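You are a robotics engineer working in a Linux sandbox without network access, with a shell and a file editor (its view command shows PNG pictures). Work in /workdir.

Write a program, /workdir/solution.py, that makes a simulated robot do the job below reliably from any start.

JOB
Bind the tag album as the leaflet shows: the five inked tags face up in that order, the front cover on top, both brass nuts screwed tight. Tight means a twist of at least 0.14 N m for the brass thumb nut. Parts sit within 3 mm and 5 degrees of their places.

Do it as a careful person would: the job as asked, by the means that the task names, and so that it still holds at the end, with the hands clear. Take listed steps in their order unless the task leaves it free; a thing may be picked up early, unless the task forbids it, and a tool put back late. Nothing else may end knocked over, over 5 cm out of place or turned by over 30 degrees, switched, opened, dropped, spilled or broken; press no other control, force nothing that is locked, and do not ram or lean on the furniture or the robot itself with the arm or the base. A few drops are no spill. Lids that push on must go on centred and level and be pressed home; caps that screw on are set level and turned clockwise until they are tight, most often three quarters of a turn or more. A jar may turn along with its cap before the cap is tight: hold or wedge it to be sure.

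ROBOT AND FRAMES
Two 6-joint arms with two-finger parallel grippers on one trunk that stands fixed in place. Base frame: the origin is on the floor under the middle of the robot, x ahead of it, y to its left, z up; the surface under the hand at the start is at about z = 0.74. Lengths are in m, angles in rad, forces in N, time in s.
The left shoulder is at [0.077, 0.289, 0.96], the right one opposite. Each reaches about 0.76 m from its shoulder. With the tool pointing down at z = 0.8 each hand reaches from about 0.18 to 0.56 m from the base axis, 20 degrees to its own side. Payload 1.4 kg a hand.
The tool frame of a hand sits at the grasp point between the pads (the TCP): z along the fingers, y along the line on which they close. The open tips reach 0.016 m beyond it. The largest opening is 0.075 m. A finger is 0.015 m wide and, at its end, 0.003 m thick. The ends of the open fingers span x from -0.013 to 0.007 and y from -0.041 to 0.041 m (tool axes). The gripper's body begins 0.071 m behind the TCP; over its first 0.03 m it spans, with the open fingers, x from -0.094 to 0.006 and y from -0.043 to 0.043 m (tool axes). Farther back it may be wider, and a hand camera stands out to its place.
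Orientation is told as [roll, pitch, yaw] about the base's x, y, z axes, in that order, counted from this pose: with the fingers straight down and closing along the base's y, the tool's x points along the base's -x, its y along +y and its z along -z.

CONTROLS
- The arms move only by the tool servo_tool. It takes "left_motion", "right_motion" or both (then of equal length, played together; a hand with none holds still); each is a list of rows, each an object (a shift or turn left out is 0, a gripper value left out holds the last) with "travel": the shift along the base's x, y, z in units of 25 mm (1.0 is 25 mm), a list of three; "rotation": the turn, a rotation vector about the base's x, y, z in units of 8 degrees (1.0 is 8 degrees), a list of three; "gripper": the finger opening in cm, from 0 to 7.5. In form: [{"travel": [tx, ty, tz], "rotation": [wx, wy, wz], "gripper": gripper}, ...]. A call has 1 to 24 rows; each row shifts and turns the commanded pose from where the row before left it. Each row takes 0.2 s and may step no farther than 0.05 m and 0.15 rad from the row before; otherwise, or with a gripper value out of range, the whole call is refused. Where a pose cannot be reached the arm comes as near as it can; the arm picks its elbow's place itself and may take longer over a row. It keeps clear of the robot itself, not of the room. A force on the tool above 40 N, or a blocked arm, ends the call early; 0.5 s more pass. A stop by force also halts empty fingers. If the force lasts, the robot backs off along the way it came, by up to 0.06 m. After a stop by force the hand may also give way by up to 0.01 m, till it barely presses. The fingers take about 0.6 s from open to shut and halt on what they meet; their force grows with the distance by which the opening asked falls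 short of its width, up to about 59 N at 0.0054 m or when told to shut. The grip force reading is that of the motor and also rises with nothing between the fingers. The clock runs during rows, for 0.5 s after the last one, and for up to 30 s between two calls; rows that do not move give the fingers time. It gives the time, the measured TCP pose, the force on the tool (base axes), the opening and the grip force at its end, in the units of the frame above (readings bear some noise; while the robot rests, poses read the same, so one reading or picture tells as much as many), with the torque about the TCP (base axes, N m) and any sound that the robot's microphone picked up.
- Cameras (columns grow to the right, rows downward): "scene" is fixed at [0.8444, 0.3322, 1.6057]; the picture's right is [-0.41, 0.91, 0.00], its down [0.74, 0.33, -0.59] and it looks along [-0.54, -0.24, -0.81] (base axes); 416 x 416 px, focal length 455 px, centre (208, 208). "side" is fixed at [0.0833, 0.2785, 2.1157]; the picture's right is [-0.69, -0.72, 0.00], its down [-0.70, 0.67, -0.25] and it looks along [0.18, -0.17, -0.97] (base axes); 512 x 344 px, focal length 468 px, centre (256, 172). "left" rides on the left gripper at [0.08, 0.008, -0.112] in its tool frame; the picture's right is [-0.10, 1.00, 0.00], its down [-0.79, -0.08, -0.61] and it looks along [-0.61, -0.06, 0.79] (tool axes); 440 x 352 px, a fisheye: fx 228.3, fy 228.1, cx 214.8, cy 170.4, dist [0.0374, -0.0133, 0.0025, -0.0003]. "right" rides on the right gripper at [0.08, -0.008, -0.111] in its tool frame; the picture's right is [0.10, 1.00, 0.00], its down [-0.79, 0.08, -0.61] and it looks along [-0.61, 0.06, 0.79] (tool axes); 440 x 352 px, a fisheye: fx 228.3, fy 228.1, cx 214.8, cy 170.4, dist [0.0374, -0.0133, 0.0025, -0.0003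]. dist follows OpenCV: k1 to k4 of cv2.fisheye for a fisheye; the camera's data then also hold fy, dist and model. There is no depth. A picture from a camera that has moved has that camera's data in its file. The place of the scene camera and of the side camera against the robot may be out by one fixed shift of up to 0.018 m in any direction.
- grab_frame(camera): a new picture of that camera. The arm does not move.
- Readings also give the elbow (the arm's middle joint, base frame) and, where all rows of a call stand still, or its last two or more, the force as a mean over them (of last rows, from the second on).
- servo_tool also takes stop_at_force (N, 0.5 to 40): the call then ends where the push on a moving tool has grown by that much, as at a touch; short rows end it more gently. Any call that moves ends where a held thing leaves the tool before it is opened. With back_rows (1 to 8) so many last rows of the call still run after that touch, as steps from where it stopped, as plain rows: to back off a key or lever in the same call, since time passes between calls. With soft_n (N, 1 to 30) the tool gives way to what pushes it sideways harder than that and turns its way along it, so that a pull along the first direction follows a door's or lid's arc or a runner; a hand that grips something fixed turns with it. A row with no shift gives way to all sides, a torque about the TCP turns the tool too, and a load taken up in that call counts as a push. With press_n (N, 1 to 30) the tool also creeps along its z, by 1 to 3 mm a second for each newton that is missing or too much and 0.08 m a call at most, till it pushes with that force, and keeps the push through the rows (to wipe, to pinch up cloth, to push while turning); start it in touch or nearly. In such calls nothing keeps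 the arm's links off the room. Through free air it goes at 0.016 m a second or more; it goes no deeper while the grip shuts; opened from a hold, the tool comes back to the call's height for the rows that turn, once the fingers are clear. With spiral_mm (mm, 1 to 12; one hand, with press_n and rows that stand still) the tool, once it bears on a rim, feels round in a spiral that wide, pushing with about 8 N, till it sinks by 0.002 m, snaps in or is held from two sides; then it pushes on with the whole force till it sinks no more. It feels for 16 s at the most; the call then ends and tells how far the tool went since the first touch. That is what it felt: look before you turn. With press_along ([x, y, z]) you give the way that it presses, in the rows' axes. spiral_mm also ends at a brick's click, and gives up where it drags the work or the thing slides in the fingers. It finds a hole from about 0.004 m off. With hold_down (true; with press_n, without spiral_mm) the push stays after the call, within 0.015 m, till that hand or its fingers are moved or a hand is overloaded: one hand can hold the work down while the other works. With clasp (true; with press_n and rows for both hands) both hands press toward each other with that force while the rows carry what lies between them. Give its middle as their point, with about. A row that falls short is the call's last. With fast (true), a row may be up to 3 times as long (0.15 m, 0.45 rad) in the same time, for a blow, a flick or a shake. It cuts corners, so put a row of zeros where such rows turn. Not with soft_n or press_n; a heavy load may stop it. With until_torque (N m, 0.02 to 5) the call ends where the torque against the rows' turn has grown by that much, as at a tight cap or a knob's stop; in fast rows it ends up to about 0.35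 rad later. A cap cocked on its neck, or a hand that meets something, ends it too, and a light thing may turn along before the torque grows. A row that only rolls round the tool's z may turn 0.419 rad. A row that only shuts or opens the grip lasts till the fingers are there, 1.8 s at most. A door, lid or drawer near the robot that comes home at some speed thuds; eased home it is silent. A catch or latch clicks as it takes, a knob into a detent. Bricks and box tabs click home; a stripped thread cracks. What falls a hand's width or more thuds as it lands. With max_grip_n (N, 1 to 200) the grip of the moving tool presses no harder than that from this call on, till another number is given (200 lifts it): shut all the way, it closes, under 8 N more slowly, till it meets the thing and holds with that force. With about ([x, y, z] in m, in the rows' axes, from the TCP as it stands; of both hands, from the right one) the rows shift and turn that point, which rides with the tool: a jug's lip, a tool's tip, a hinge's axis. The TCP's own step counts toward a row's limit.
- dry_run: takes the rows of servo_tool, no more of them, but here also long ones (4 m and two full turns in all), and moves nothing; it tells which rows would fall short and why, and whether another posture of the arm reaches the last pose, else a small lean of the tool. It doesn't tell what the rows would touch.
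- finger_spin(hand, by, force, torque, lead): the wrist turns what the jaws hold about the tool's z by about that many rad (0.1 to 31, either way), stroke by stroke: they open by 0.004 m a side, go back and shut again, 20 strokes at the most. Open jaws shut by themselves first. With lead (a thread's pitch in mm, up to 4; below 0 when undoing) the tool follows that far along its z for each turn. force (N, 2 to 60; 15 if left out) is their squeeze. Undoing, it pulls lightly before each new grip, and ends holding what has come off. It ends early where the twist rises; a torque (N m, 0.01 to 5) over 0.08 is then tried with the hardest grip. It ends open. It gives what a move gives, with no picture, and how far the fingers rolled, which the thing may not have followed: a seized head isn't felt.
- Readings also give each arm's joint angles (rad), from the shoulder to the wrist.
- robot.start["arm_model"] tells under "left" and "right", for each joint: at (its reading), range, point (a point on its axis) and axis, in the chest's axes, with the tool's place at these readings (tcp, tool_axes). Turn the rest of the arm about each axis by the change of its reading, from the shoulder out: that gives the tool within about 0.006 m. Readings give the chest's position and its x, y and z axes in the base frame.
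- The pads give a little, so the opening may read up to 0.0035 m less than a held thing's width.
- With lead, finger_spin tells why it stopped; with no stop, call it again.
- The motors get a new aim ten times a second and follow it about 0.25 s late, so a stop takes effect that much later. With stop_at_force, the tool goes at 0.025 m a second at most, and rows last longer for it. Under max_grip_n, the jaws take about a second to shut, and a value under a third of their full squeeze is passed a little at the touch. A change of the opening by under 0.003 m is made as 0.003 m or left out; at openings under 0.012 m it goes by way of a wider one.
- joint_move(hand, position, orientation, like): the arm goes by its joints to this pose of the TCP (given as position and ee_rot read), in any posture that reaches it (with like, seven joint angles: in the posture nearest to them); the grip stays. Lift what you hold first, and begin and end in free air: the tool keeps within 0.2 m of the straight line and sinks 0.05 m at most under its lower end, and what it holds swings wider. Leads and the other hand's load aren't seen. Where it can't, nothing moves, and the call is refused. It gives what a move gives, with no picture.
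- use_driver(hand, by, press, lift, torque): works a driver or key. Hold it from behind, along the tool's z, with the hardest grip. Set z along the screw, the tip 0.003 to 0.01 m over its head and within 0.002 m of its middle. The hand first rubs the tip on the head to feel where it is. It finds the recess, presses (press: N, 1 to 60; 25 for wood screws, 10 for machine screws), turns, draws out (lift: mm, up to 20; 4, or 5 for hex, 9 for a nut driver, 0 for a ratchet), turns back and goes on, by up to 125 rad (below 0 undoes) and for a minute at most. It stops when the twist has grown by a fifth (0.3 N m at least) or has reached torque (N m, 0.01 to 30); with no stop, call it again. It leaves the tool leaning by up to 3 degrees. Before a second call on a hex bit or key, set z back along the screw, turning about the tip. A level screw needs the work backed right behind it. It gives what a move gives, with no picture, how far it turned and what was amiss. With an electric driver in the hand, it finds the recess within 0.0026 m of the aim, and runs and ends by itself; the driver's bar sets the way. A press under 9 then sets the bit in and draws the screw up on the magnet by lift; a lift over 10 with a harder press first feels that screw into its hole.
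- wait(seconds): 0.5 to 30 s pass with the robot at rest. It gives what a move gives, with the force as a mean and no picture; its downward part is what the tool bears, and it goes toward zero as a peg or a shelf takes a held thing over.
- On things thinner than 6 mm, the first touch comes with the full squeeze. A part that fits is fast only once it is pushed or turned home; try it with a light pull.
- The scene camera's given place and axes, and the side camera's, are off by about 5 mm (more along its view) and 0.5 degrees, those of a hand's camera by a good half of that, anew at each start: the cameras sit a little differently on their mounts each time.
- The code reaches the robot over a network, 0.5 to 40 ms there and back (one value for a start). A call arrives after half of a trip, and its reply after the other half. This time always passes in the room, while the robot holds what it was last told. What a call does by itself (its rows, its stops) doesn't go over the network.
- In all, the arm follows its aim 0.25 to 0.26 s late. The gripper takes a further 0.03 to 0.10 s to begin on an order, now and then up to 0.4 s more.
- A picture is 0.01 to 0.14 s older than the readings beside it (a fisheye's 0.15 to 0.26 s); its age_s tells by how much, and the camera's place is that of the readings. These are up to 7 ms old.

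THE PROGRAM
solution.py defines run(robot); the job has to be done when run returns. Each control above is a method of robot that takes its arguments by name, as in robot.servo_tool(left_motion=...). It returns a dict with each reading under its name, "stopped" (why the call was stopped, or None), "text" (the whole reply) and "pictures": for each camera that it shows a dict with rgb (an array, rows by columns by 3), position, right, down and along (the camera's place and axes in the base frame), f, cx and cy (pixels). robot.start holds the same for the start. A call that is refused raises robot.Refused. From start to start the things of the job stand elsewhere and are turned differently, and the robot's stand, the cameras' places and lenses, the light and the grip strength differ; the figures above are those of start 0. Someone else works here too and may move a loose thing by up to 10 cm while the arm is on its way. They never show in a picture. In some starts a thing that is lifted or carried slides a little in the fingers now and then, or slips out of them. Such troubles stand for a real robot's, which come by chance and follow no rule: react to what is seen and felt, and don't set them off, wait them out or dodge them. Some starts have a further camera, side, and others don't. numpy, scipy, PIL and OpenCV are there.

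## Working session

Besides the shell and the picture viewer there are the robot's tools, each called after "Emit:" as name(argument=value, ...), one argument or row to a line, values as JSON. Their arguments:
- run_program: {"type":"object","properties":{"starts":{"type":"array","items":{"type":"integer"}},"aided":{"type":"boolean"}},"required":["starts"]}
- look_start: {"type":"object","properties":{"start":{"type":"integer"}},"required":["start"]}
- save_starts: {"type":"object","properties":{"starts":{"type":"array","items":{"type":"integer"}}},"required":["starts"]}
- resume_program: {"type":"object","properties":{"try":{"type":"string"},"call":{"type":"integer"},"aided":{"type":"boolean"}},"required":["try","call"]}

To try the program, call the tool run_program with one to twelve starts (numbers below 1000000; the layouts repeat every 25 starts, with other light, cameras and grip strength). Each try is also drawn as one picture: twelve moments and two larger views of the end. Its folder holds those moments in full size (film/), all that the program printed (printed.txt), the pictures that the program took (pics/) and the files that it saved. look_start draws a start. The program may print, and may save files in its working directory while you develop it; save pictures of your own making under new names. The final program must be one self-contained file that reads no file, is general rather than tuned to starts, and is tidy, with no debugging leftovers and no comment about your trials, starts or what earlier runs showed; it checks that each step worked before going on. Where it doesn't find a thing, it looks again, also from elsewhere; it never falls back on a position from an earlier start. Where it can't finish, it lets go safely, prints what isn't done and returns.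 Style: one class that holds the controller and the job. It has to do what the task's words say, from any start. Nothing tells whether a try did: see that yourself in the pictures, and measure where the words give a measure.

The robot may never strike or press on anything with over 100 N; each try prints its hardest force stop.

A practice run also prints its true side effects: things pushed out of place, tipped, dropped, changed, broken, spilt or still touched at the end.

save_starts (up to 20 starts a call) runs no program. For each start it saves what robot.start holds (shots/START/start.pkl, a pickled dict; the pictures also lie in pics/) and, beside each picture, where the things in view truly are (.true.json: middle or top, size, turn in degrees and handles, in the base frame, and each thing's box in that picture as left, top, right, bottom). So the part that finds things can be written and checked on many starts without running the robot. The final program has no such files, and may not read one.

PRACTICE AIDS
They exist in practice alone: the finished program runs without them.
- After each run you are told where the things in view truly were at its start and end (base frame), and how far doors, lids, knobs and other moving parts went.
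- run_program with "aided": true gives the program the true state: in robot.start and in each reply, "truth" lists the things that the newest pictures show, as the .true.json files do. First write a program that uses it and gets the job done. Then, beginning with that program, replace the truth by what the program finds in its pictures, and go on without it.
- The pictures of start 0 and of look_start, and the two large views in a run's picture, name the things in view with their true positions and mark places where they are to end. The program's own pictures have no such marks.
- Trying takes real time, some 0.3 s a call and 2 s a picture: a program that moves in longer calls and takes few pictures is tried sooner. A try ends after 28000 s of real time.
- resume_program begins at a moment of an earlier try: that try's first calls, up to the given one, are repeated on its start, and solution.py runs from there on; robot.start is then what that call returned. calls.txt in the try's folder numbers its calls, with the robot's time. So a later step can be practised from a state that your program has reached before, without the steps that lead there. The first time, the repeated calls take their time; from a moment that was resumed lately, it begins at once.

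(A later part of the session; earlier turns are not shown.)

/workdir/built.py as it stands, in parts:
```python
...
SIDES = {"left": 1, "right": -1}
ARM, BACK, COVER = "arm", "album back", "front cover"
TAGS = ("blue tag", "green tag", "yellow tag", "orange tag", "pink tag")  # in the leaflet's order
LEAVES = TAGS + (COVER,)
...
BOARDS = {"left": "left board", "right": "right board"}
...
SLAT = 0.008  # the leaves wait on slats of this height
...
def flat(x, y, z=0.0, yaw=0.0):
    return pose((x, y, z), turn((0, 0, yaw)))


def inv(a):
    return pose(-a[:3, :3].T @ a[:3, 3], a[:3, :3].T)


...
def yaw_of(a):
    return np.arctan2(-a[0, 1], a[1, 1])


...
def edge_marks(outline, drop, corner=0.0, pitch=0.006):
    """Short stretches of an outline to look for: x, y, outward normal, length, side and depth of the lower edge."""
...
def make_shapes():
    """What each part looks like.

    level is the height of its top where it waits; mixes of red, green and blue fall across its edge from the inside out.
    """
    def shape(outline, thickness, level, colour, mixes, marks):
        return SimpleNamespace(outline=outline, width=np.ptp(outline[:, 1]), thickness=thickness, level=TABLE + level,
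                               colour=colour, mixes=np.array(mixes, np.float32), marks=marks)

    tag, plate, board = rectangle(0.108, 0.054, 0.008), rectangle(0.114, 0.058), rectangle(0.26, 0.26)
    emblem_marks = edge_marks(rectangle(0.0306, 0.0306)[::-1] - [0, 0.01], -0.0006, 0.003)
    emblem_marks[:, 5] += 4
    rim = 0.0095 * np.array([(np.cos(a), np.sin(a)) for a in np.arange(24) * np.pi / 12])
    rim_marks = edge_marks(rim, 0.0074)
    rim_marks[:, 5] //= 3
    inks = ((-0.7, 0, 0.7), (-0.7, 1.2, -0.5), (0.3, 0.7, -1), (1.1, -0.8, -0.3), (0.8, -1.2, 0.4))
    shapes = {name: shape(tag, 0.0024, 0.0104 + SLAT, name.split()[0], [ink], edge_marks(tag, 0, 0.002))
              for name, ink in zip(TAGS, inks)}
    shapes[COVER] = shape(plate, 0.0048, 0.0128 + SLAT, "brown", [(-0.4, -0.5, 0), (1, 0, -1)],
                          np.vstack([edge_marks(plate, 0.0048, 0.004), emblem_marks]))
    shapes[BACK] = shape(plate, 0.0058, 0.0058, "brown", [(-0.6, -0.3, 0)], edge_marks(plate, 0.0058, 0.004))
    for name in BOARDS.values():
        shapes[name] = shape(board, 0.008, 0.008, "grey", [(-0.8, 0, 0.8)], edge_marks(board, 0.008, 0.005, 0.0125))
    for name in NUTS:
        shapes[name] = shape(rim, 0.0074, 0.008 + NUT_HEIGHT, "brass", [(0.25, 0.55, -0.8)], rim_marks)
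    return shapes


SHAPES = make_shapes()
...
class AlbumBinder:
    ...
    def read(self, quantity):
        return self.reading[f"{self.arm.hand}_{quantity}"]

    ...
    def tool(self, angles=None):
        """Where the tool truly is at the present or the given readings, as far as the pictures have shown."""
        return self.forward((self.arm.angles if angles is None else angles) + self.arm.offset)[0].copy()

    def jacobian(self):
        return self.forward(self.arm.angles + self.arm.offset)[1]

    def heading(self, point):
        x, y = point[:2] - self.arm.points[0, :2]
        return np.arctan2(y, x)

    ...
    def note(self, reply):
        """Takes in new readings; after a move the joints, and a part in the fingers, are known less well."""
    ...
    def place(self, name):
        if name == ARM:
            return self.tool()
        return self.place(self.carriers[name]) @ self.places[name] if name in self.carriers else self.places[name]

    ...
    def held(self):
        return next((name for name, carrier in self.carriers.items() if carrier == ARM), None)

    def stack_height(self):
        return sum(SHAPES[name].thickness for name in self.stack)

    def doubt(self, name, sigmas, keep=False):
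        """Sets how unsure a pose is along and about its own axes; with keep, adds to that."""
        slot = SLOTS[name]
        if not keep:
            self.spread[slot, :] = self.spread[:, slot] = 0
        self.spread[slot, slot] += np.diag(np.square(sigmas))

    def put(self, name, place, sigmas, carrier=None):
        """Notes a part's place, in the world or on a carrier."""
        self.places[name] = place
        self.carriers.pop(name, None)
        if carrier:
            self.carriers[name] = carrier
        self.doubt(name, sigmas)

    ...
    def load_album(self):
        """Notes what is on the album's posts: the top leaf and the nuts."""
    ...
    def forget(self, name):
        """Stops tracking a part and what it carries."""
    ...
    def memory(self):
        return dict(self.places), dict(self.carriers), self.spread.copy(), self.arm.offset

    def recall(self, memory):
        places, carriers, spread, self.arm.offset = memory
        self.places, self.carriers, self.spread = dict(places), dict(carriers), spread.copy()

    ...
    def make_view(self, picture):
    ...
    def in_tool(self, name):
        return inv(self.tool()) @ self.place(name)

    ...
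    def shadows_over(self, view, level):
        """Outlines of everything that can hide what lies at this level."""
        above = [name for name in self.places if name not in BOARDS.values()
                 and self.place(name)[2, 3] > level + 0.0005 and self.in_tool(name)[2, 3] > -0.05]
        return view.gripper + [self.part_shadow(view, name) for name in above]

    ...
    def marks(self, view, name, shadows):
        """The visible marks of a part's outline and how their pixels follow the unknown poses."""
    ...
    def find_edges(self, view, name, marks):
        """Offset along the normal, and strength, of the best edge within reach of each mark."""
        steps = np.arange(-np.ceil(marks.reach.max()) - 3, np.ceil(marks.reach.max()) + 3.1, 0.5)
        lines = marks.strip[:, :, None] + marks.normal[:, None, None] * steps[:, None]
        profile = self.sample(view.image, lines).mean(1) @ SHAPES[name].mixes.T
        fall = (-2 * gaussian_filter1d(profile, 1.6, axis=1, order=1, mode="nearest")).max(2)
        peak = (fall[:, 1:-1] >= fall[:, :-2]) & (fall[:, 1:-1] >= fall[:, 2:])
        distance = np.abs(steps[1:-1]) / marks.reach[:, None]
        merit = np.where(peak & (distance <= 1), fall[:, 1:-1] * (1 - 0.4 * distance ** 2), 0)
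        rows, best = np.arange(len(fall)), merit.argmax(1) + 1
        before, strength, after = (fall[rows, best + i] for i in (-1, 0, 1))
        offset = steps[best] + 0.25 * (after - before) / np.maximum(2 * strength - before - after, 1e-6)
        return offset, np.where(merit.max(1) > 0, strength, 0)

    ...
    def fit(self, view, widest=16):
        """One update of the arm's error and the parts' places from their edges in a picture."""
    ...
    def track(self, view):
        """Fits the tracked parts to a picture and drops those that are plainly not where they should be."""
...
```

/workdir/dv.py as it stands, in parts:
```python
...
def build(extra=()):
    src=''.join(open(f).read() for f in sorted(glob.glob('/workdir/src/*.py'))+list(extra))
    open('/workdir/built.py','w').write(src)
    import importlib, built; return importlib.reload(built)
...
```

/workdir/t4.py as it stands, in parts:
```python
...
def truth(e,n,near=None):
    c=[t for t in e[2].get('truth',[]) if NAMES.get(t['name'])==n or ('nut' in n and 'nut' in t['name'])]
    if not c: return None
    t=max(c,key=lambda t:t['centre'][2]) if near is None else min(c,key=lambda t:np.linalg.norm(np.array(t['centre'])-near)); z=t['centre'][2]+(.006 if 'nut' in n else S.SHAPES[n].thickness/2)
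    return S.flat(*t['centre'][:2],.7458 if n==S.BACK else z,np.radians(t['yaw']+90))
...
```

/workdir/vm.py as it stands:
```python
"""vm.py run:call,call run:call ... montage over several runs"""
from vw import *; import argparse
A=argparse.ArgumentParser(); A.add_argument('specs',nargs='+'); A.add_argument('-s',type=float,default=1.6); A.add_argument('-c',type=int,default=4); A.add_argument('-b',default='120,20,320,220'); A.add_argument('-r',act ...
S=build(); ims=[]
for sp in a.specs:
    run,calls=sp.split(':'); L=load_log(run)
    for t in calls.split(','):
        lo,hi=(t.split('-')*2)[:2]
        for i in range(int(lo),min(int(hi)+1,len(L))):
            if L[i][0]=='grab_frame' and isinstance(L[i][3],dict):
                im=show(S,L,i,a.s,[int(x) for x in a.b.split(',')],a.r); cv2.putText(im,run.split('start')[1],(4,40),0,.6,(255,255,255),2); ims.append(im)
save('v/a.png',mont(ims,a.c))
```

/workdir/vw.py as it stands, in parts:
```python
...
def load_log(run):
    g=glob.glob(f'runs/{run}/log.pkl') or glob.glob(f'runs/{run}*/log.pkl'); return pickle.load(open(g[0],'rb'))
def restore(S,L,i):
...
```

```bash
cd /workdir && cat > t5.py <<'EOF'
from vw import *
S=build()
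exec(open('t4.py').read().split('R=[]')[0].split('S=build()')[1])
run=sys.argv[1]; L=load_log(run); lo,hi=map(int,sys.argv[2].split('-'))
for i in range(lo,hi+1):
    if L[i][0]=='grab_frame' and isinstance(L[i][3],dict):
        b,v,m=restore(S,L,i); s='%d z%.3f off%s '%(i,b.tool()[2,3],np.round(b.arm.offset*1000).astype(int))
        for n in b.places:
            T=truth(L[i],n,b.place(n)[:3,3]) if 'board' not in n else None
            e=m['edges'].get(n); s+=' | %s %s'%(n.split()[0],'%d/%d'%(e[1].sum(),len(e[1])) if e else '-')
            if T is not None: s+=' %s'%np.round((b.place(n)[:3,3]-T[:3,3])*1000,1)
        J=b.jacobian(); print(s,' sz%.1f'%(1000*np.sqrt(J[2]@b.spread[:6,:6]@J[2])))
EOF
python t5.py 024_start13 56-86; python t5.py 024_start7 196-214
```

```text
58 z0.850 off[-19  54 -80  66  30 -46]  | album 50/52 [ 5.4 -2.2  0. ]  sz0.7
60 z0.851 off[ -8  45 -62  60  17 -47]  | album 52/52 [ 4.3 -0.5  0. ] | left 53/57 | blue 42/48 [2.1 1.1 3.5]  sz0.2
62 z0.831 off[ -6  40 -52  53  16 -43]  | album 38/38 [ 4.1 -0.6  0. ] | left 50/54 | blue 41/48 [1.9 1.  2.7]  sz0.2
64 z0.790 off[ -8  38 -52  57  15 -41]  | album 29/29 [ 4.  -0.7  0. ] | left 45/57 | blue 33/48 [1.5 1.1 2. ]  sz0.1
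66 z0.770 off[ -8  37 -53  57  16 -43]  | album 25/25 [ 3.9 -0.7  0. ] | left 34/55 | blue 33/48 [1.4 1.1 1.7]  sz0.1
68 z0.770 off[-12  34 -47  56  12 -42]  | album 25/25 [ 3.9 -0.7  0. ] | left 41/56 | blue 25/34 [1.  2.6 0.7]  sz0.1
70 z0.809 off[-11  36 -46  53  15 -43]  | album 32/32 [ 3.8 -0.7  0. ] | left 56/60 | blue 21/34 [0.  2.4 2. ]  sz0.1
72 z0.815 off[-15  39 -44  46  24 -51]  | album 48/52 [ 2.5  0.3 -0. ] | left 31/38 | blue 22/34 [1.4 0.9 0.6]  sz0.5
74 z0.819 off[-11  60 -55  47  46 -56]  | album 14/20 [ 1.2  0.5 -0. ] | left 33/40 | blue 26/34 [ 1.  -1.9 -5.6]  sz0.6
76 z0.798 off[ -9  65 -64  54  47 -56]  | album 12/16 [ 0.6  0.6 -0. ] | left 29/34 | blue 28/34 [ 1.7 -1.7 -5.7]  sz0.5
78 z0.788 off[-12  69 -69  58  46 -56]  | album 11/14 [ 0.3  0.6 -0. ] | left 26/30 | blue 28/34 [ 1.8 -1.4 -6.6]  sz0.4
80 z0.788 off[-12  71 -73  62  47 -57]  | album 11/14 [ 0.1  0.6 -0. ] | left 26/29 | blue 28/34 [ 1.5 -1.9 -6.7]  sz0.4
82 z0.788 off[-12  72 -75  64  46 -58]  | album 11/13 [-0.1  0.6 -0. ] | left 25/29 | blue 29/34 [ 1.4 -1.6 -7. ]  sz0.4
84 z0.780 off[-12  71 -76  65  47 -59]  | album 9/10 [-0.7  0.6 -0. ] | left 24/28 | blue 26/34 [ 1.3 -1.9 -6.8]  sz0.8
86 z0.777 off[-12  71 -78  67  47 -60]  | album 9/10 [-1.   0.9 -0. ] | left 24/28 | blue 28/34 [ 1.7 -1.7 -7.9]  sz0.8
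196 z0.771 off[-17  -5   4  34   6 -64]  | album - [2.3 2.5 0. ] | left 41/50 | yellow - [ 3.3  2.5 -0.2] | orange 48/48 [-7.8 10.6  2. ]  sz0.4
198 z0.771 off[-15 -10  13  31   6 -65]  | album - [2.3 2.6 0. ] | left 42/42 | yellow - [ 3.3  2.6 -0.2] | orange 34/34 [-9.3 10.6  1. ]  sz0.4
200 z0.809 off[-16  -8  10  30   5 -65]  | album - [2.3 2.6 0. ] | left 52/52 | yellow - [ 3.3  2.6 -0.2] | orange 34/34 [-8.8 10.7  1.1]  sz0.5
202 z0.812 off[-20  -4   8  27   4 -68]  | album - [2.3 2.6 0. ] | left 58/58 | yellow - [ 3.3  2.6 -0.2] | orange 34/34 [-6.1  9.9  1. ]  sz0.2
204 z0.817 off[-22  -5   9  23   0 -75]  | album 14/14 [6.6 5.7 0. ] | left 52/52 | yellow 23/24 [ 8.   5.9 -0.2] | orange 34/34 [-2.7  9.7  0.8]  sz0.4
206 z0.818 off[-15  17 -15  27  15 -64]  | album 21/26 [7.6 4.9 0. ] | left 33/35 | yellow 38/48 [ 7.8  5.6 -0.2] | orange 34/34 [ 3.4  6.1 -1.1]  sz0.4
208 z0.820 off[-24  27 -11   6  22 -79]  | album 5/5 [7.9 4.8 0. ] | left 25/29 | yellow 19/20 [ 7.7  5.3 -0.3] | orange 34/34 [ 8.3  6.3 -5.7]  sz0.4
210 z0.801 off[-23  27 -11   0  24 -78]  | album 8/8 [7.8 4.8 0. ] | left 20/24 | yellow 11/14 [ 7.6  5.4 -0.3] | orange 34/34 [ 9.4  5.  -6.1]  sz0.6
212 z0.787 off[-22  27 -11  -3  26 -78]  | album 8/8 [7.8 4.9 0. ] | left 17/22 | yellow 9/10 [ 7.5  5.4 -0.4] | orange 34/34 [ 9.3  4.3 -5.9]  sz0.6
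214 z0.781 off[-23  27 -12  -3  24 -80]  | album 8/8 [6.7 4.6 0. ] | left 16/21 | yellow 9/10 [ 6.4  5.1 -0.4] | orange 34/34 [ 8.9  4.3 -6. ]  sz0.9
```

```bash
cd /workdir && python vm.py 024_start13:66,70,74 024_start7:206,208,212 -s 1.45 -c 2 -b 0,0,440,290
```

```text
(no output)
```

View /workdir/v/a.png

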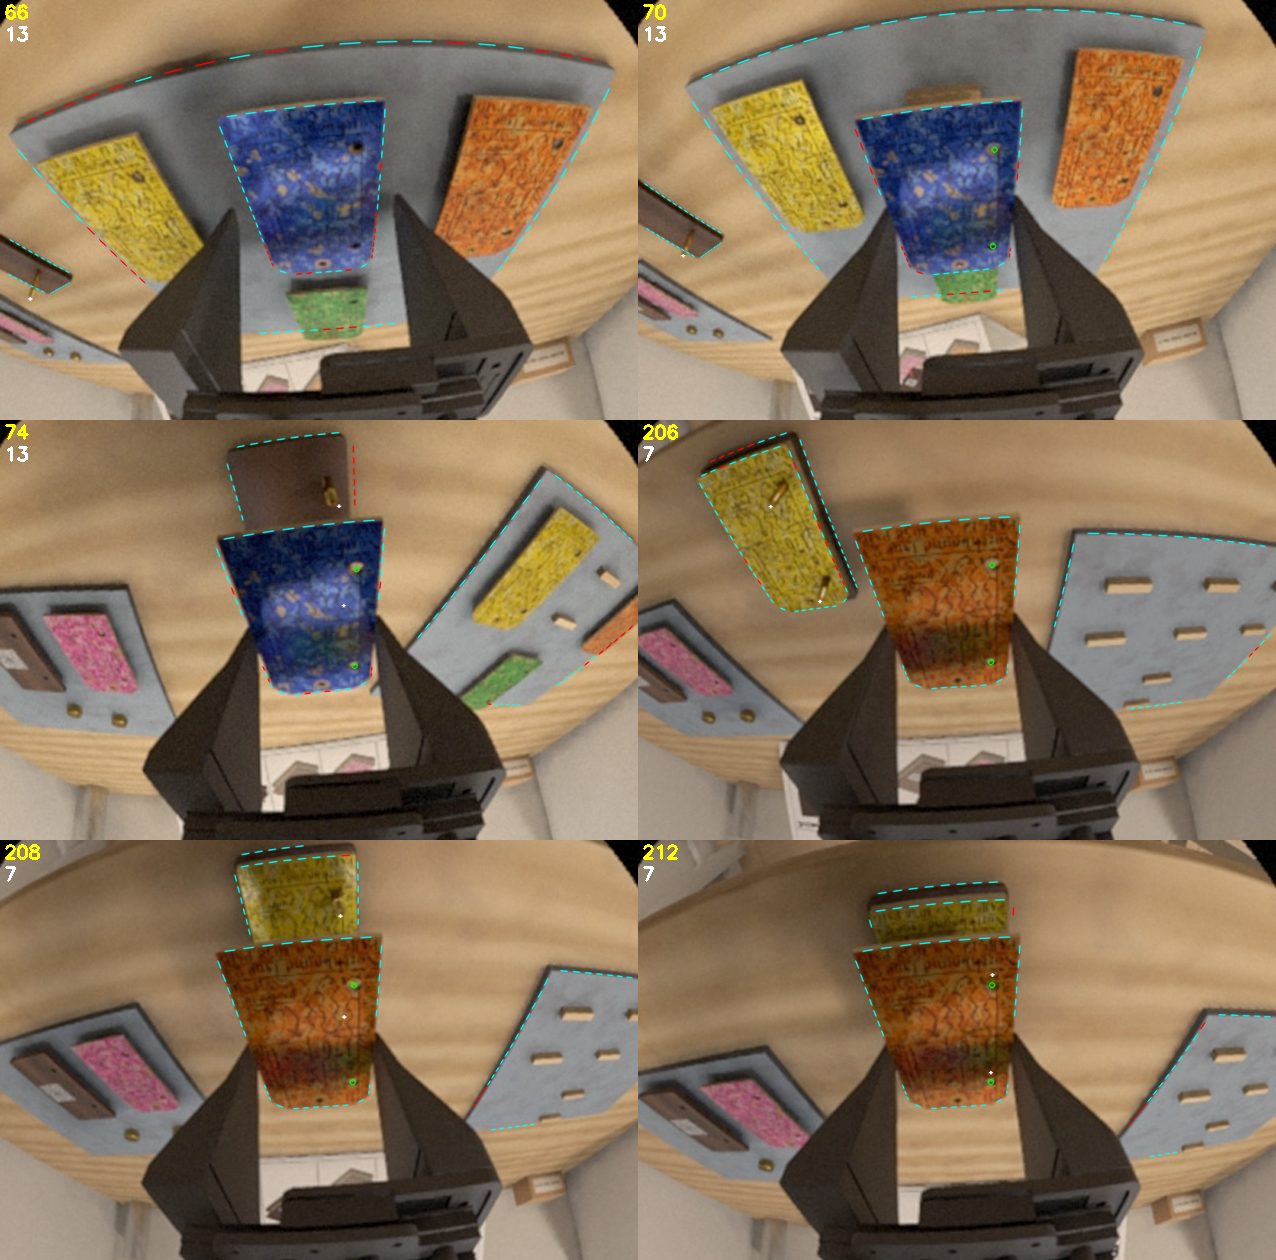

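```bash
cd /workdir && cat > c1.py <<'EOF'
"""edge bias of each part for several mixes, from frames with a board in good view"""
from vw import *
S=build()
exec(open('t4.py').read().split('R=[]')[0].split('S=build()')[1])
for n in S.BOARDS.values(): S.SHAPES[n].mixes=np.array([(-1.3,0,.65)],np.float32)
OPT={'blue tag':[(-1.3,0,.65),(-.7,0,.7),(-.5,-.4,.9),(-1,0,0)],'green tag':[(-.9,1.2,-.3),(-.7,1.2,-.5),(-1.1,1.1,0)],'yellow tag':[(0,1,-.65),(.3,.7,-1),(.2,.6,-.7)],
 'orange tag':[(1.3,-1,0),(1.1,-.8,-.3),(1,-.2,-.8)],'pink tag':[(.9,-1.1,.25),(.8,-1.2,.4),(1.1,-1.1,0)],S.BACK:[(-.65,-.3,0),(-.3,-.3,-.3)],S.COVER:[(-.4,-.5,0)]}
R=[]
for run in sorted(glob.glob('runs/02[34]*')):
    L=load_log(run[5:]); cnt=0
    for i,e in enumerate(L[:420]):
        if e[0]!='grab_frame' or not isinstance(e[3],dict): continue
        E=e[3]['edges']; bs=[n for n in E if 'board' in n and len(E[n][1])>=45]
        if not bs or i%3==0: continue
        b,v,m=restore(S,L,i); held=b.held(); stack=list(b.stack); bd=bs[0]; P=dict(b.places); C=dict(b.carriers)
        tb=[t for t in e[2]['truth'] if NAMES.get(t['name'])==bd]
        if not tb: continue
        TB=S.flat(*tb[0]['centre'][:2],.748,np.radians(tb[0]['yaw']+90))
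        for n in list(b.places):
            if n not in (bd,held): b.forget(n)
        b.doubt(S.ARM,S.ARM_DOUBT/2); b.doubt(bd,[.003,.003,0,0,0,.01]); b.fit(v,6); b.fit(v,3)
        if v.edges[bd].met.mean()<.75: continue
        G=b.place(bd)@S.inv(TB); off=b.arm.offset.copy(); mem=b.memory()
        for n,mixes in OPT.items():
            T=truth(e,n)
            if T is None or n==held or (n==S.BACK and stack) or n in stack[:-1]: continue
            if n not in stack and abs(T[2,3]-S.SHAPES[n].level)>.0012: continue
            z=S.SHAPES[S.BACK].level+b.stack_height() if n in stack else S.SHAPES[n].level
            X=G@T
            for k,mix in enumerate(mixes):
                old=S.SHAPES[n].mixes; S.SHAPES[n].mixes=np.array([mix]+[tuple(x) for x in old[1:]],np.float32)
                b.recall(mem); b.spread[:]=0; b.put(n,S.flat(*X[:2,3],z,S.yaw_of(X)),[.002,.002,0,0,0,.02]); b.fit(v,5)
                S.SHAPES[n].mixes=old
                if n in v.edges:
                    mk=v.edges[n]; ok=(mk.trust>.3)&(np.abs(mk.offset)<1.6)&(mk.side<(6 if 'tag' in n else 4))
                    if len(mk.side)>=.9*len(S.SHAPES[n].marks) and ok.sum()>25:
                        d=np.linalg.norm(b.in_tool(n)[:3,3]-b.arm.mount[:3,3])
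                        long_=np.isin(mk.side,(2,4) if 'tag' in n else (1,3))
                        R.append((run[9:],n,n in stack,k,d,mk.offset[ok&long_].mean(),mk.offset[ok&~long_].mean(),mk.offset[ok].std(),mk.met.mean()))
pickle.dump(R,open('c1.pkl','wb'))
for n,mixes in OPT.items():
    for st in (False,True):
        for k,mix in enumerate(mixes):
            X=np.array([r[4:] for r in R if r[1:4]==(n,st,k)])
            if len(X): print(n,'stack' if st else 'board',mix,len(X),'long %.2f+-%.2f short %.2f+-%.2f rms %.2f met %.2f'%(np.nanmean(X[:,1]),np.nanstd(X[:,1]),np.nanmean(X[:,2]),np.nanstd(X[:,2]),X[:,3].mean(),X[:,4].mean()))
EOF
time timeout 570 python c1.py 2>&1 | grep -v Warn | tail -50
```

```text
blue tag board (-1.3, 0, 0.65) 49 long 0.19+-0.15 short 0.19+-0.10 rms 0.34 met 0.91
blue tag board (-0.7, 0, 0.7) 48 long 0.23+-0.15 short 0.18+-0.15 rms 0.57 met 0.74
blue tag board (-0.5, -0.4, 0.9) 48 long 0.24+-0.14 short 0.22+-0.13 rms 0.55 met 0.78
blue tag board (-1, 0, 0) 48 long -0.10+-0.20 short -0.13+-0.14 rms 0.40 met 0.74
green tag board (-0.9, 1.2, -0.3) 39 long 0.04+-0.09 short 0.04+-0.07 rms 0.32 met 0.98
green tag board (-0.7, 1.2, -0.5) 39 long 0.01+-0.08 short 0.10+-0.11 rms 0.26 met 0.99
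green tag board (-1.1, 1.1, 0) 39 long 0.11+-0.13 short 0.00+-0.11 rms 0.56 met 0.82
green tag stack (-0.9, 1.2, -0.3) 10 long -0.05+-0.15 short 0.07+-0.17 rms 0.27 met 0.96
green tag stack (-0.7, 1.2, -0.5) 10 long 0.01+-0.23 short 0.14+-0.16 rms 0.28 met 0.96
green tag stack (-1.1, 1.1, 0) 12 long -0.08+-0.11 short 0.02+-0.22 rms 0.38 met 0.83
yellow tag board (0, 1, -0.65) 87 long 0.18+-0.18 short 0.14+-0.14 rms 0.24 met 0.96
yellow tag board (0.3, 0.7, -1) 87 long -0.05+-0.23 short 0.22+-0.23 rms 0.47 met 0.85
yellow tag board (0.2, 0.6, -0.7) 87 long 0.03+-0.20 short 0.20+-0.19 rms 0.38 met 0.91
yellow tag stack (0, 1, -0.65) 2 long 0.14+-0.30 short 0.05+-0.14 rms 0.61 met 0.51
yellow tag stack (0.3, 0.7, -1) 2 long -0.07+-0.03 short 0.24+-0.00 rms 0.53 met 0.71
yellow tag stack (0.2, 0.6, -0.7) 2 long 0.09+-0.13 short 0.17+-0.05 rms 0.44 met 0.69
orange tag board (1.3, -1, 0) 63 long 0.44+-0.14 short 0.35+-0.09 rms 0.28 met 0.90
orange tag board (1.1, -0.8, -0.3) 62 long 0.31+-0.14 short 0.24+-0.10 rms 0.34 met 0.90
orange tag board (1, -0.2, -0.8) 62 long 0.21+-0.15 short 0.18+-0.13 rms 0.35 met 0.91
orange tag stack (1.3, -1, 0) 1 long 0.18+-0.00 short -0.14+-0.00 rms 0.32 met 0.98
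orange tag stack (1.1, -0.8, -0.3) 1 long 0.36+-0.00 short 0.04+-0.00 rms 0.33 met 0.98
orange tag stack (1, -0.2, -0.8) 1 long 0.43+-0.00 short 0.09+-0.00 rms 0.40 met 0.96
pink tag board (0.9, -1.1, 0.25) 85 long 0.32+-0.14 short 0.29+-0.15 rms 0.33 met 0.90
pink tag board (0.8, -1.2, 0.4) 85 long 0.33+-0.14 short 0.28+-0.14 rms 0.31 met 0.91
pink tag board (1.1, -1.1, 0) 83 long 0.14+-0.16 short 0.27+-0.21 rms 0.54 met 0.75
pink tag stack (0.9, -1.1, 0.25) 1 long 0.02+-0.00 short 0.36+-0.00 rms 0.39 met 0.94
pink tag stack (0.8, -1.2, 0.4) 1 long 0.01+-0.00 short 0.30+-0.00 rms 0.40 met 0.92
pink tag stack (1.1, -1.1, 0) 1 long -0.15+-0.00 short 0.44+-0.00 rms 0.61 met 0.79
album back board (-0.65, -0.3, 0) 46 long -0.01+-0.11 short 0.08+-0.14 rms 0.24 met 0.87
album back board (-0.3, -0.3, -0.3) 46 long -0.01+-0.10 short 0.09+-0.18 rms 0.24 met 0.86
front cover board (-0.4, -0.5, 0) 47 long 0.26+-0.11 short 0.22+-0.14 rms 0.32 met 0.91
real	2m43.561s
user	3m48.255s
sys	0m0.750s
```

```bash
cd /workdir && cat > c2.py <<'EOF'
"""colour fringes: offsets of the red and blue channel against green on the dark back's edges"""
from vw import *
S=build()
for run in sorted(glob.glob('runs/02[34]*')):
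    L=load_log(run[5:]); R={'left':[],'right':[]}
    for i,e in enumerate(L[:330]):
        if e[0]!='grab_frame' or not isinstance(e[3],dict) or S.BACK not in e[3]['edges']: continue
        b,v,m=restore(S,L,i)
        mk=b.marks(v,S.BACK,b.shadows_over(v,.7458))
        if not len(mk.side): continue
        mk.reach=np.full(len(mk.side),2.5); o=[];st=[]
        for c in np.eye(3):
            S.SHAPES[S.BACK].mixes=-c[None].astype(np.float32); a,s=b.find_edges(v,S.BACK,mk); o.append(a); st.append(s)
        ok=(np.min(st,0)>8)&(np.abs(o).max(0)<1.8)
        u=mk.strip[:,3]-v.centre
        R[b.arm.hand]+=list(np.c_[mk.normal,(mk.normal*u).sum(1)/200,np.ones(len(u)),o[0]-o[1],o[2]-o[1]][ok])
    for h,X in R.items():
        X=np.array(X)
        if len(X)>150:
            c=np.linalg.lstsq(X[:,:4],X[:,4:],rcond=None)[0]; print(run[5:],h,len(X),'R',c[:,0],'B',c[:,1],'res',(X[:,4:]-X[:,:4]@c).std(0))
EOF
python c2.py
```

```text
023_start0 left 1229 R [-0.01 -0.02 -0.01  0.01] B [-0.01 -0.    0.01  0.  ] res [0.05 0.05]
023_start0 right 747 R [ 0.   -0.01 -0.01  0.01] B [0.   0.   0.01 0.  ] res [0.03 0.04]
023_start13 left 802 R [-0.01 -0.01 -0.01  0.01] B [ 0.04  0.01  0.04 -0.  ] res [0.08 0.09]
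023_start13 right 615 R [ 0.02 -0.02 -0.05  0.01] B [-0.02 -0.01  0.    0.01] res [0.06 0.06]
023_start5 left 677 R [-0.   -0.01 -0.01  0.01] B [ 0.02  0.01  0.02 -0.01] res [0.02 0.03]
023_start5 right 224 R [-0.01 -0.01 -0.01  0.  ] B [-0.02  0.02  0.03 -0.  ] res [0.03 0.04]
023_start7 left 498 R [-0.01 -0.02 -0.02  0.02] B [-0.02 -0.01  0.    0.  ] res [0.04 0.05]
023_start7 right 935 R [-0.   -0.01 -0.01  0.02] B [ 0.01 -0.01  0.01  0.  ] res [0.05 0.05]
024_start0 left 901 R [-0.01 -0.01 -0.01  0.02] B [0.   0.   0.01 0.  ] res [0.04 0.06]
024_start0 right 642 R [ 0.   -0.01 -0.01  0.02] B [ 0.   -0.    0.01  0.01] res [0.03 0.03]
024_start1 left 1512 R [-0.01 -0.01 -0.01  0.01] B [0.   0.01 0.01 0.  ] res [0.02 0.03]
024_start1 right 409 R [ 0.   -0.   -0.    0.01] B [0.   0.01 0.02 0.01] res [0.03 0.04]
024_start13 left 354 R [ 0.   -0.01  0.01  0.01] B [ 0.03  0.01  0.03 -0.  ] res [0.04 0.05]
024_start13 right 694 R [ 0.01 -0.02 -0.01  0.01] B [-0.04 -0.01  0.01  0.02] res [0.05 0.08]Traceback (most recent call last):
  File "/workdir/c2.py", line 9, in <module>
    mk=b.marks(v,S.BACK,b.shadows_over(v,.7458))
  File "/workdir/built.py", line 569, in marks
    shape, frame = SHAPES[name], self.in_tool(name)
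                                 ~~~~~~~~~~~~^^^^^^
  File "/workdir/built.py", line 514, in in_tool
    return inv(self.tool()) @ self.place(name)
                              ~~~~~~~~~~^^^^^^
  File "/workdir/built.py", line 393, in place
    return self.place(self.carriers[name]) @ self.places[name] if name in self.carriers else self.places[name]
                                                                                             ~~~~~~~~~~~^^^^^^
KeyError: 'album back'
```

```bash
cd /workdir && grep -v " try \|signs\|settle" runs/024_start0/notes.txt | sed -n '13,75p' | cut -c1-140; echo; grep -v " try \|signs\|settle" runs/024_start5/notes.txt | sed -n '14,32p' | cut -c1-140
```

```text
91 156s l MISHAP the blue tag does not go onto the posts
103 171s l lower 0 [ 1.9 -1.   4.2  1.9 -1.3  4.7] 0.0
105 173s l lower 1 [0.2 0.2 0.5 0.2 0.1 0.4] 0.1
107 175s l lower 2 [-0.6  0.5 -0.6 -0.6  0.4  0. ] 0.5
109 177s l lower 3 [-1.8  2.6 -7.1 -1.8  2.2 -7.1] 0.6
113 181s l seated blue tag 0.98 [ -0.9   0.1   0.7 -11.5 -14.4  -2.1]
113 181s l == add_leaf green tag
116 186s l lost album back 0.21 14
116 186s l leaf grip 0 0.35 0.0064
123 195s l grip green tag 0.0536 7.4
137 212s l lower 0 [ 0.6 -1.1  2.7  0.6 -1.   2.8] 0.0
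139 214s l lower 1 [-0.9  0.2 -1.9 -0.9  0.3 -1.8] 0.4
141 216s l lower 2 [-1.1  0.5 -1.5 -1.1  0.7 -1.4] 0.4
143 218s l lower 3 [-0.9  0.3 -2.  -0.9  0.5 -1.7] 0.6
145 220s l lower 4 [-0.8  0.3 -2.1 -0.8  0.4 -1.8] 0.5
147 222s l lower 5 [ -0.5   4.1 -11.8  -0.5   4.  -12.3] 1.0
151 226s l seated green tag 1.0 [-0.3  0.3 -1.3  9.9 -0.6 -1.3]
151 226s l == add_leaf yellow tag
154 231s l leaf grip 0 0.35 0.0063
161 242s l grip yellow tag 0.0536 8.2
174 254s l lower 0 [ 1.8 -1.7  4.6  1.8 -1.5  5.2] 0.0
176 256s l lower 1 [-1.3  1.5 -0.6 -1.3  1.8 -0.8] 0.2
178 258s l lower 2 [-1.8  2.  -2.3 -1.8  2.2 -1.1] 0.8
180 260s l lower 3 [-1.7  1.9 -2.4 -1.7  2.2 -1.2] 0.9
182 263s l lower 4 [-1.7  1.9 -2.4 -1.7  2.2 -1.1] 0.9
184 265s l lower 5 [-1.2  2.7 -3.1 -1.2  2.9 -1.7] 3.9
185 ! servo_tool stopped in row 9 (left hand): the held thing left the tool; the commanded pose is now the measured one []
185 267s l MISHAP the left arm stopped early (stopped in row 9 (left hand): the held thing left the tool; the commanded pose is now the meas
191 282s r leaf grip 0 0.35 0.0048
198 293s r grip yellow tag 0.0536 7.3
207 ! servo_tool None ["right hand out of reach, approached as far as the arm can: row 8 (row 8: the arm would meet the robot's body; short 
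207 306s r MISHAP the right arm stopped early (out of reach)
213 ! servo_tool None ["right hand out of reach, approached as far as the arm can: row 8 (row 8: the arm would meet the robot's body; short 
213 314s r MISHAP the right arm stopped early (out of reach)
219 ! servo_tool None ["right hand out of reach, approached as far as the arm can: row 9 (row 9: the arm would meet the robot's body; short 
219 322s r MISHAP the right arm stopped early (out of reach)
226 336s r leaf grip 0 0.35 0.005
233 346s r grip yellow tag 0.0538 6.4
242 ! servo_tool None ["right hand out of reach, approached as far as the arm can: row 8 (row 8: the arm would meet the robot's body; short 
242 358s r MISHAP the right arm stopped early (out of reach)
248 ! servo_tool None ["right hand out of reach, approached as far as the arm can: row 7 (row 7: the arm would meet the robot's body; short 
248 366s r MISHAP the right arm stopped early (out of reach)
254 ! servo_tool None ["right hand out of reach, approached as far as the arm can: row 8 (row 8: the arm would meet the robot's body; short 
254 374s r MISHAP the right arm stopped early (out of reach)
260 ! servo_tool None ["right hand out of reach, approached as far as the arm can: row 7 (row 7: the arm would meet the robot's body; short 
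260 382s r MISHAP the right arm stopped early (out of reach)
267 395s r leaf grip 0 0.35 0.0056
274 406s r grip yellow tag 0.0536 6.3
288 422s r lower 0 [1.3 1.4 3.8 1.3 1.3 4.6] 0.0
290 424s r lower 1 [-2.1 -1.  -4.1 -2.1 -1.5 -4.2] 0.6
292 426s r lower 2 [-2.2 -1.  -4.2 -2.2 -1.5 -4.2] 0.7
294 428s r lower 3 [-2.3 -1.2 -6.8 -2.3 -1.8 -6.8] 0.7
298 431s r seated yellow tag 0.85 [-0.7 -0.2  2.4 -3.2  9.1 -9.8]
298 431s r == add_leaf orange tag
303 447s l leaf grip 0 0.35 0.0064
310 457s l grip orange tag 0.0536 6.8
325 472s l lower 0 [ 1.4 -2.1  5.4  1.3 -2.4  5.5] 0.0
327 474s l lower 1 [-1.3  0.4  1.5 -1.3  0.3  1.1] 0.2
329 477s l lower 2 [-2.4  1.1 -0.5 -2.4  1.2  0.3] 0.8
331 479s l lower 3 [-2.2  1.1 -0.9 -2.2  1.2 -0.1] 0.9
333 481s l lower 4 [-2.3  1.  -0.9 -2.3  1.2 -0. ] 1.0
335 483s l lower 5 [-1.9  0.8 -1.7 -1.9  1.2 -0.9] 2.6
337 486s l lower 6 [-2.5  3.4 -6.  -2.5  3.2 -6. ] 3.6

77 126s l lower 3 [ 1.1 -0.2  1.1  1.1 -0.4  2.2] 1.1
79 128s l lower 4 [ 1.2 -0.3  1.   1.2 -0.5  2.1] 1.2
81 130s l lower 5 [ 1.2 -0.3  1.1  1.2 -0.6  2.2] 1.2
83 133s l lower 6 [ 1.3 -0.3  1.1  1.3 -0.6  2.2] 1.3
86 137s l MISHAP the blue tag does not go onto the posts
96 151s l lower 0 [ 1.8 -1.5  5.6  1.8 -1.8  6.4] 0.0
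98 153s l lower 1 [ 0.9 -0.6  1.6  0.9 -0.9  2.6] 0.7
100 155s l lower 2 [ 1.1 -0.6  1.4  1.1 -1.   2.5] 1.0
102 157s l lower 3 [ 1.2 -0.6  1.4  1.2 -1.   2.5] 1.0
104 159s l lower 4 [ 1.3 -0.7  1.2  1.3 -1.   2.4] 1.1
106 162s l lower 5 [ 1.3 -0.7  1.2  1.3 -1.   2.4] 1.0
108 164s l lower 6 [ 1.4 -0.7  1.2  1.4 -1.   2.3] 1.1
109 ! servo_tool stopped in row 10 (left hand): the held thing left the tool; the commanded pose is now the measured one []
109 167s l MISHAP the left arm stopped early (stopped in row 10 (left hand): the held thing left the tool; the commanded pose is now the mea
116 182s r leaf grip 0 0.35 0.0064
125 199s r grip blue tag 0.055 5.1
126 199s r lost blue tag 0.03 34
128 201s r lost blue tag 0.2 30
128 201s r MISHAP the blue tag did not come up with the fingers
```

```bash
cd /workdir && cat > t6.py <<'EOF'
from vw import *
run=sys.argv[1]; L=load_log(run); lo,hi=map(int,sys.argv[2].split('-')); last={}
for i in range(lo,hi+1):
    s=''
    for t in L[i][2].get('truth',[]):
        if any(k in t['name'] for k in sys.argv[3:]):
            v=(tuple(t['centre']),t['yaw'],t['tilt'])
            if v not in last.get(t['name'],[])[-2:]: s+=' | %s %s y%d t%d'%(t['name'].replace('album','').strip()[:6],t['centre'],t['yaw'],t['tilt']); last.setdefault(t['name'],[]).append(v)
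    if s: print(i,s)
EOF
python t6.py 024_start0 100-200 back blue green yellow | cut -c1-200; python vm.py 024_start0:113,151,184,188,191,193,298,337,341 -s 1.3 -c 3 -b 60,0,380,250
```

```text
100  | back [0.373, -0.018, 0.755] y-90 t0 | blue   [0.377, -0.019, 0.776] y-89 t1 | green  [0.483, 0.263, 0.757] y-86 t0 | yellow [0.352, 0.167, 0.757] y-86 t0
102  | blue   [0.376, -0.019, 0.776] y-90 t1
104  | blue   [0.374, -0.018, 0.771] y-90 t1
106  | blue   [0.374, -0.018, 0.77] y-90 t1
108  | back [0.372, -0.016, 0.755] y-90 t0 | blue   [0.372, -0.015, 0.763] y-90 t2
110  | blue   [0.372, -0.015, 0.747] y-90 t0
123  | green  [0.483, 0.262, 0.757] y-86 t0
125  | green  [0.483, 0.262, 0.797] y-86 t0
127  | green  [0.485, 0.262, 0.815] y-86 t1
128  | green  [0.282, -0.095, 0.806] y-136 t14
130  | green  [0.37, -0.017, 0.813] y-90 t1
132  | green  [0.371, -0.013, 0.786] y-89 t1
134  | green  [0.373, -0.015, 0.776] y-89 t0
136  | green  [0.373, -0.016, 0.776] y-89 t1
138  | green  [0.371, -0.015, 0.771] y-89 t0
146  | back [0.369, -0.012, 0.755] y-89 t0 | blue   [0.369, -0.012, 0.747] y-89 t0 | green  [0.369, -0.012, 0.761] y-90 t1
148  | green  [0.369, -0.012, 0.75] y-89 t0
161  | yellow [0.352, 0.166, 0.758] y-86 t1
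163  | yellow [0.353, 0.166, 0.798] y-86 t1
165  | yellow [0.361, 0.079, 0.803] y-88 t0
167  | yellow [0.371, -0.011, 0.813] y-89 t0
169  | yellow [0.369, -0.011, 0.789] y-89 t1
171  | yellow [0.369, -0.015, 0.781] y-89 t1
173  | yellow [0.37, -0.013, 0.781] y-89 t1
175  | yellow [0.367, -0.011, 0.773] y-89 t2
177  | yellow [0.367, -0.01, 0.772] y-89 t1
181  | back [0.369, -0.012, 0.755] y-90 t0 | green  [0.369, -0.012, 0.75] y-90 t0
183  | yellow [0.367, -0.01, 0.77] y-89 t6
185  | green  [0.369, -0.012, 0.749] y-90 t0 | yellow [0.368, -0.009, 0.769] y-93 t40
186  | yellow [0.369, -0.012, 0.752] y-90 t0
187  | blue   [0.369, -0.012, 0.747] y-90 t0
200  | green  [0.369, -0.012, 0.79] y-90 t0 | yellow [0.369, -0.012, 0.792] y-90 t0
```

View /workdir/v/a.png

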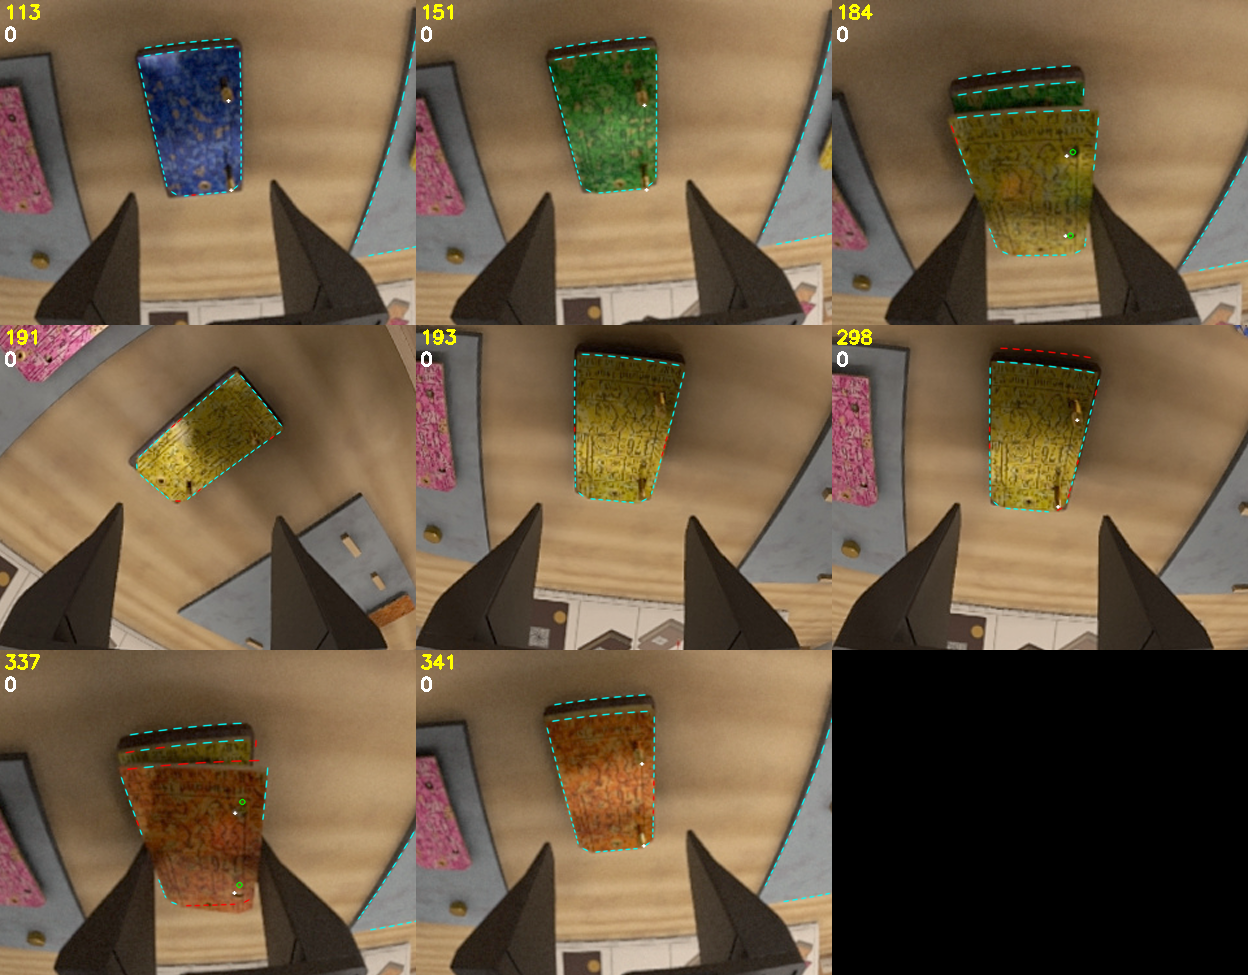

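```bash
cd /workdir && grep -l "spiral_mm" exp*.py; grep -o "max_grip_n=[0-9a-z]*" exp*.py | sort | uniq -c | head -20; python - <<'EOF'
def sub(f,a,b):
    s=open(f).read(); assert s.count(a)==1,(f,a,s.count(a)); open(f,'w').write(s.replace(a,b))
H,M,S,F,J=['src/%s.py'%n for n in('00_head','10_move','20_see','30_find','40_job')]
sub(H,'''    inks = ((-0.7, 0, 0.7), (-0.7, 1.2, -0.5), (0.3, 0.7, -1), (1.1, -0.8, -0.3), (0.8, -1.2, 0.4))
    shapes = {name: shape(tag, 0.0024, 0.0104 + SLAT, name.split()[0], [ink], edge_marks(tag, 0, 0.002))''','''    inks = ([(-1.3, 0, 0.65)], [(-0.7, 1.2, -0.5)], [(0, 1, -0.65), (0.25, 0.6, -0.85)], [(1.3, -1, 0), (0.9, -0.2, -0.7)],
            [(0.8, -1.2, 0.4)])
    shapes = {name: shape(tag, 0.0024, 0.0104 + SLAT, name.split()[0], ink, edge_marks(tag, 0, 0.002))''')
sub(H,'''"grey", [(-0.8, 0, 0.8)]''','''"grey", [(-1.3, 0, 0.65)]''')
sub(H,'''[(0.25, 0.55, -0.8)]''','''[(0.2, 0.35, -0.65)]''')
sub(H,'''colour=colour, mixes=np.array(mixes, np.float32), marks=marks)''','''colour=colour, mixes=np.array(mixes, np.float32), marks=marks, bleed=0.0)''')
sub(S,'''        offset = steps[best] + 0.25''','''        offset = steps[best] - SHAPES[name].bleed + 0.25''')
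EOF
cat > c3.py <<'EOF'
"""replays each carry of a part to the album with the present perception; error against the truth at the start of the lowering"""
from vw import *; import os
from multiprocessing import Pool
S=build()
exec(open('t4.py').read().split('R=[]')[0].split('S=build()')[1])
def segments(run,L):
    out=[];seen=set()
    for l in open(f'runs/{run}/notes.txt'):
        w=l.split()
        if ' grip ' in l and w[3]=='grip': g=int(w[0])
        if 'MISHAP' in l: g=None
        if ' lower 0' in l and g and g not in seen: seen.add(g); out.append((g,int(w[0])))
    return out
def picture(L,i,hand):
    p=dict(L[i][2]['pictures'][hand])
    if 'jpg' in p: p['rgb']=cv2.imdecode(p['jpg'],1)
    return p
def work(args):
    run,cfg=args; exec(cfg,globals()); L=load_log(run); R=[]
    for g,e in segments(run,L):
        F=[i for i in range(g,e+1) if L[i][0]=='grab_frame']
        F=[i for i in F if S.BACK in L[i][3]['state']['places']]
        b,v,m=restore(S,L,F[0]); n=b.held(); b.say=lambda *a:None
        if not n: continue
        b.doubt(S.ARM,S.ARM_DOUBT/2); b.doubt(S.BACK,[.004,.004,0,0,0,.03]); b.doubt(n,[.001,.001,.001,.02,.02,.02]); b.load_album()
        for bd in S.BOARDS.values():
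            if bd in b.places: b.doubt(bd,[.003,.003,0,0,0,.015])
        HOOK(b,L,F[0]); b.fit(v,6); ok=True
        for i in range(F[0]+1,e+1):
            if 'left_position' in L[i][2]: b.note(L[i][2])
            if L[i][0]=='grab_frame':
                v=b.make_view(picture(L,i,b.arm.hand)); b.track(v)
                if S.BACK not in b.places: ok=False; break
        T,B=truth(L[e],n,b.place(n)[:3,3]),truth(L[e],S.BACK)
        if T is None or B is None: continue
        if not ok: R.append((run,e,n,np.full(4,np.nan),0,{})); continue
        est=S.inv(b.place(S.BACK))@b.place(n); tr=S.inv(B)@T; d=(est[:3,3]-tr[:3,3])*1000
        h=b.heading(b.place(n)[:3,3])-S.yaw_of(b.place(S.BACK)); rad=d[0]*np.cos(h)+d[1]*np.sin(h); tan=-d[0]*np.sin(h)+d[1]*np.cos(h)
        R.append((run,e,n,np.array([rad,tan*S.SIDES[b.arm.hand],d[2],rad-.42*d[2]]),h,{k:(int(x.met.sum()),len(x.met)) for k,x in v.edges.items()}))
    return R
def HOOK(b,L,i): pass
if __name__=='__main__':
    runs=[r[5:] for r in sorted(sum((glob.glob('runs/%s_*'%a) for a in sys.argv[1].split(',')),[]))]
    for cfg in sys.argv[2:]:
        with Pool(2) as p: R=sum(p.map(work,[(r,cfg) for r in runs],1),[])
        pickle.dump(R,open('c3.pkl','wb')); print('##',cfg[:150])
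        for n in (*S.LEAVES,'nut'):
            X=np.array([r[3] for r in R if n in r[2]])
            if len(X): print('%-12s'%n,len(X),'lost',np.isnan(X[:,0]).sum(),'mean',np.nanmean(X,0),'sd',np.nanstd(X,0))
        for r in R:
            if not np.hypot(r[3][1],r[3][3])<2: print('  far',r[0],r[1],r[2],r[3],r[5])
EOF
export OMP_NUM_THREADS=1 OPENBLAS_NUM_THREADS=1; time python c3.py 023,024 "pass" 2>&1 | cut -c1-220
```

```text
## pass
blue tag     13 lost 0 mean [ 0.02 -0.38 -0.43  0.2 ] sd [0.44 1.03 0.48 0.35]
green tag    8 lost 0 mean [-1.47 -1.03 -0.43 -1.29] sd [4.56 3.43 3.84 6.16]
yellow tag   10 lost 0 mean [ 0.01  0.16 -0.75  0.33] sd [0.35 0.59 1.1  0.65]
orange tag   9 lost 0 mean [ 0.3   0.5  -1.19  0.8 ] sd [0.51 0.35 0.76 0.72]
pink tag     9 lost 0 mean [ 0.12  0.72 -0.76  0.43] sd [0.6  0.68 0.66 0.63]
front cover  14 lost 1 mean [ 0.17  0.78 -0.4   0.34] sd [1.16 0.78 0.9  1.4 ]
nut          4 lost 0 mean [-1.67  0.5   0.89 -2.05] sd [2.44 0.58 1.32 2.38]
  far 023_start0 321 pink tag [ 1.4   2.36 -0.25  1.51] {'album back': (0, 8), 'right board': (30, 31), 'pink tag': (34, 34), 'orange tag': (11, 11)}
  far 023_start0 357 front cover [ 1.86  1.73 -0.7   2.16] {'album back': (2, 8), 'right board': (31, 32), 'front cover': (44, 51), 'pink tag': (9, 10)}
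  far 023_start0 511 front cover [ 1.24  2.01 -0.32  1.38] {'right board': (29, 30), 'album back': (1, 8), 'front cover': (44, 51), 'pink tag': (9, 10)}
  far 023_start13 908 front cover [ 2.88  2.52 -1.34  3.45] {'right board': (30, 30), 'album back': (0, 8), 'front cover': (45, 52), 'pink tag': (9, 10)}
  far 023_start13 1054 front cover [nan nan nan nan] {}
  far 024_start1 698 second nut [-5.14  1.35  1.73 -5.86] {'album back': (13, 13), 'right board': (10, 10), 'second nut': (10, 12), 'front cover': (48, 53), 'first nut': (16, 24)}
  far 024_start13 123 blue tag [-1.25 -3.68 -1.54 -0.61] {'blue tag': (18, 32), 'album back': (14, 14)}
  far 024_start7 134 green tag [-13.47 -10.     9.68 -17.54] {'album back': (11, 11), 'left board': (29, 30), 'green tag': (33, 33), 'blue tag': (0, 14)}
real	0m15.382s
user	0m28.256s
sys	0m0.395s
```

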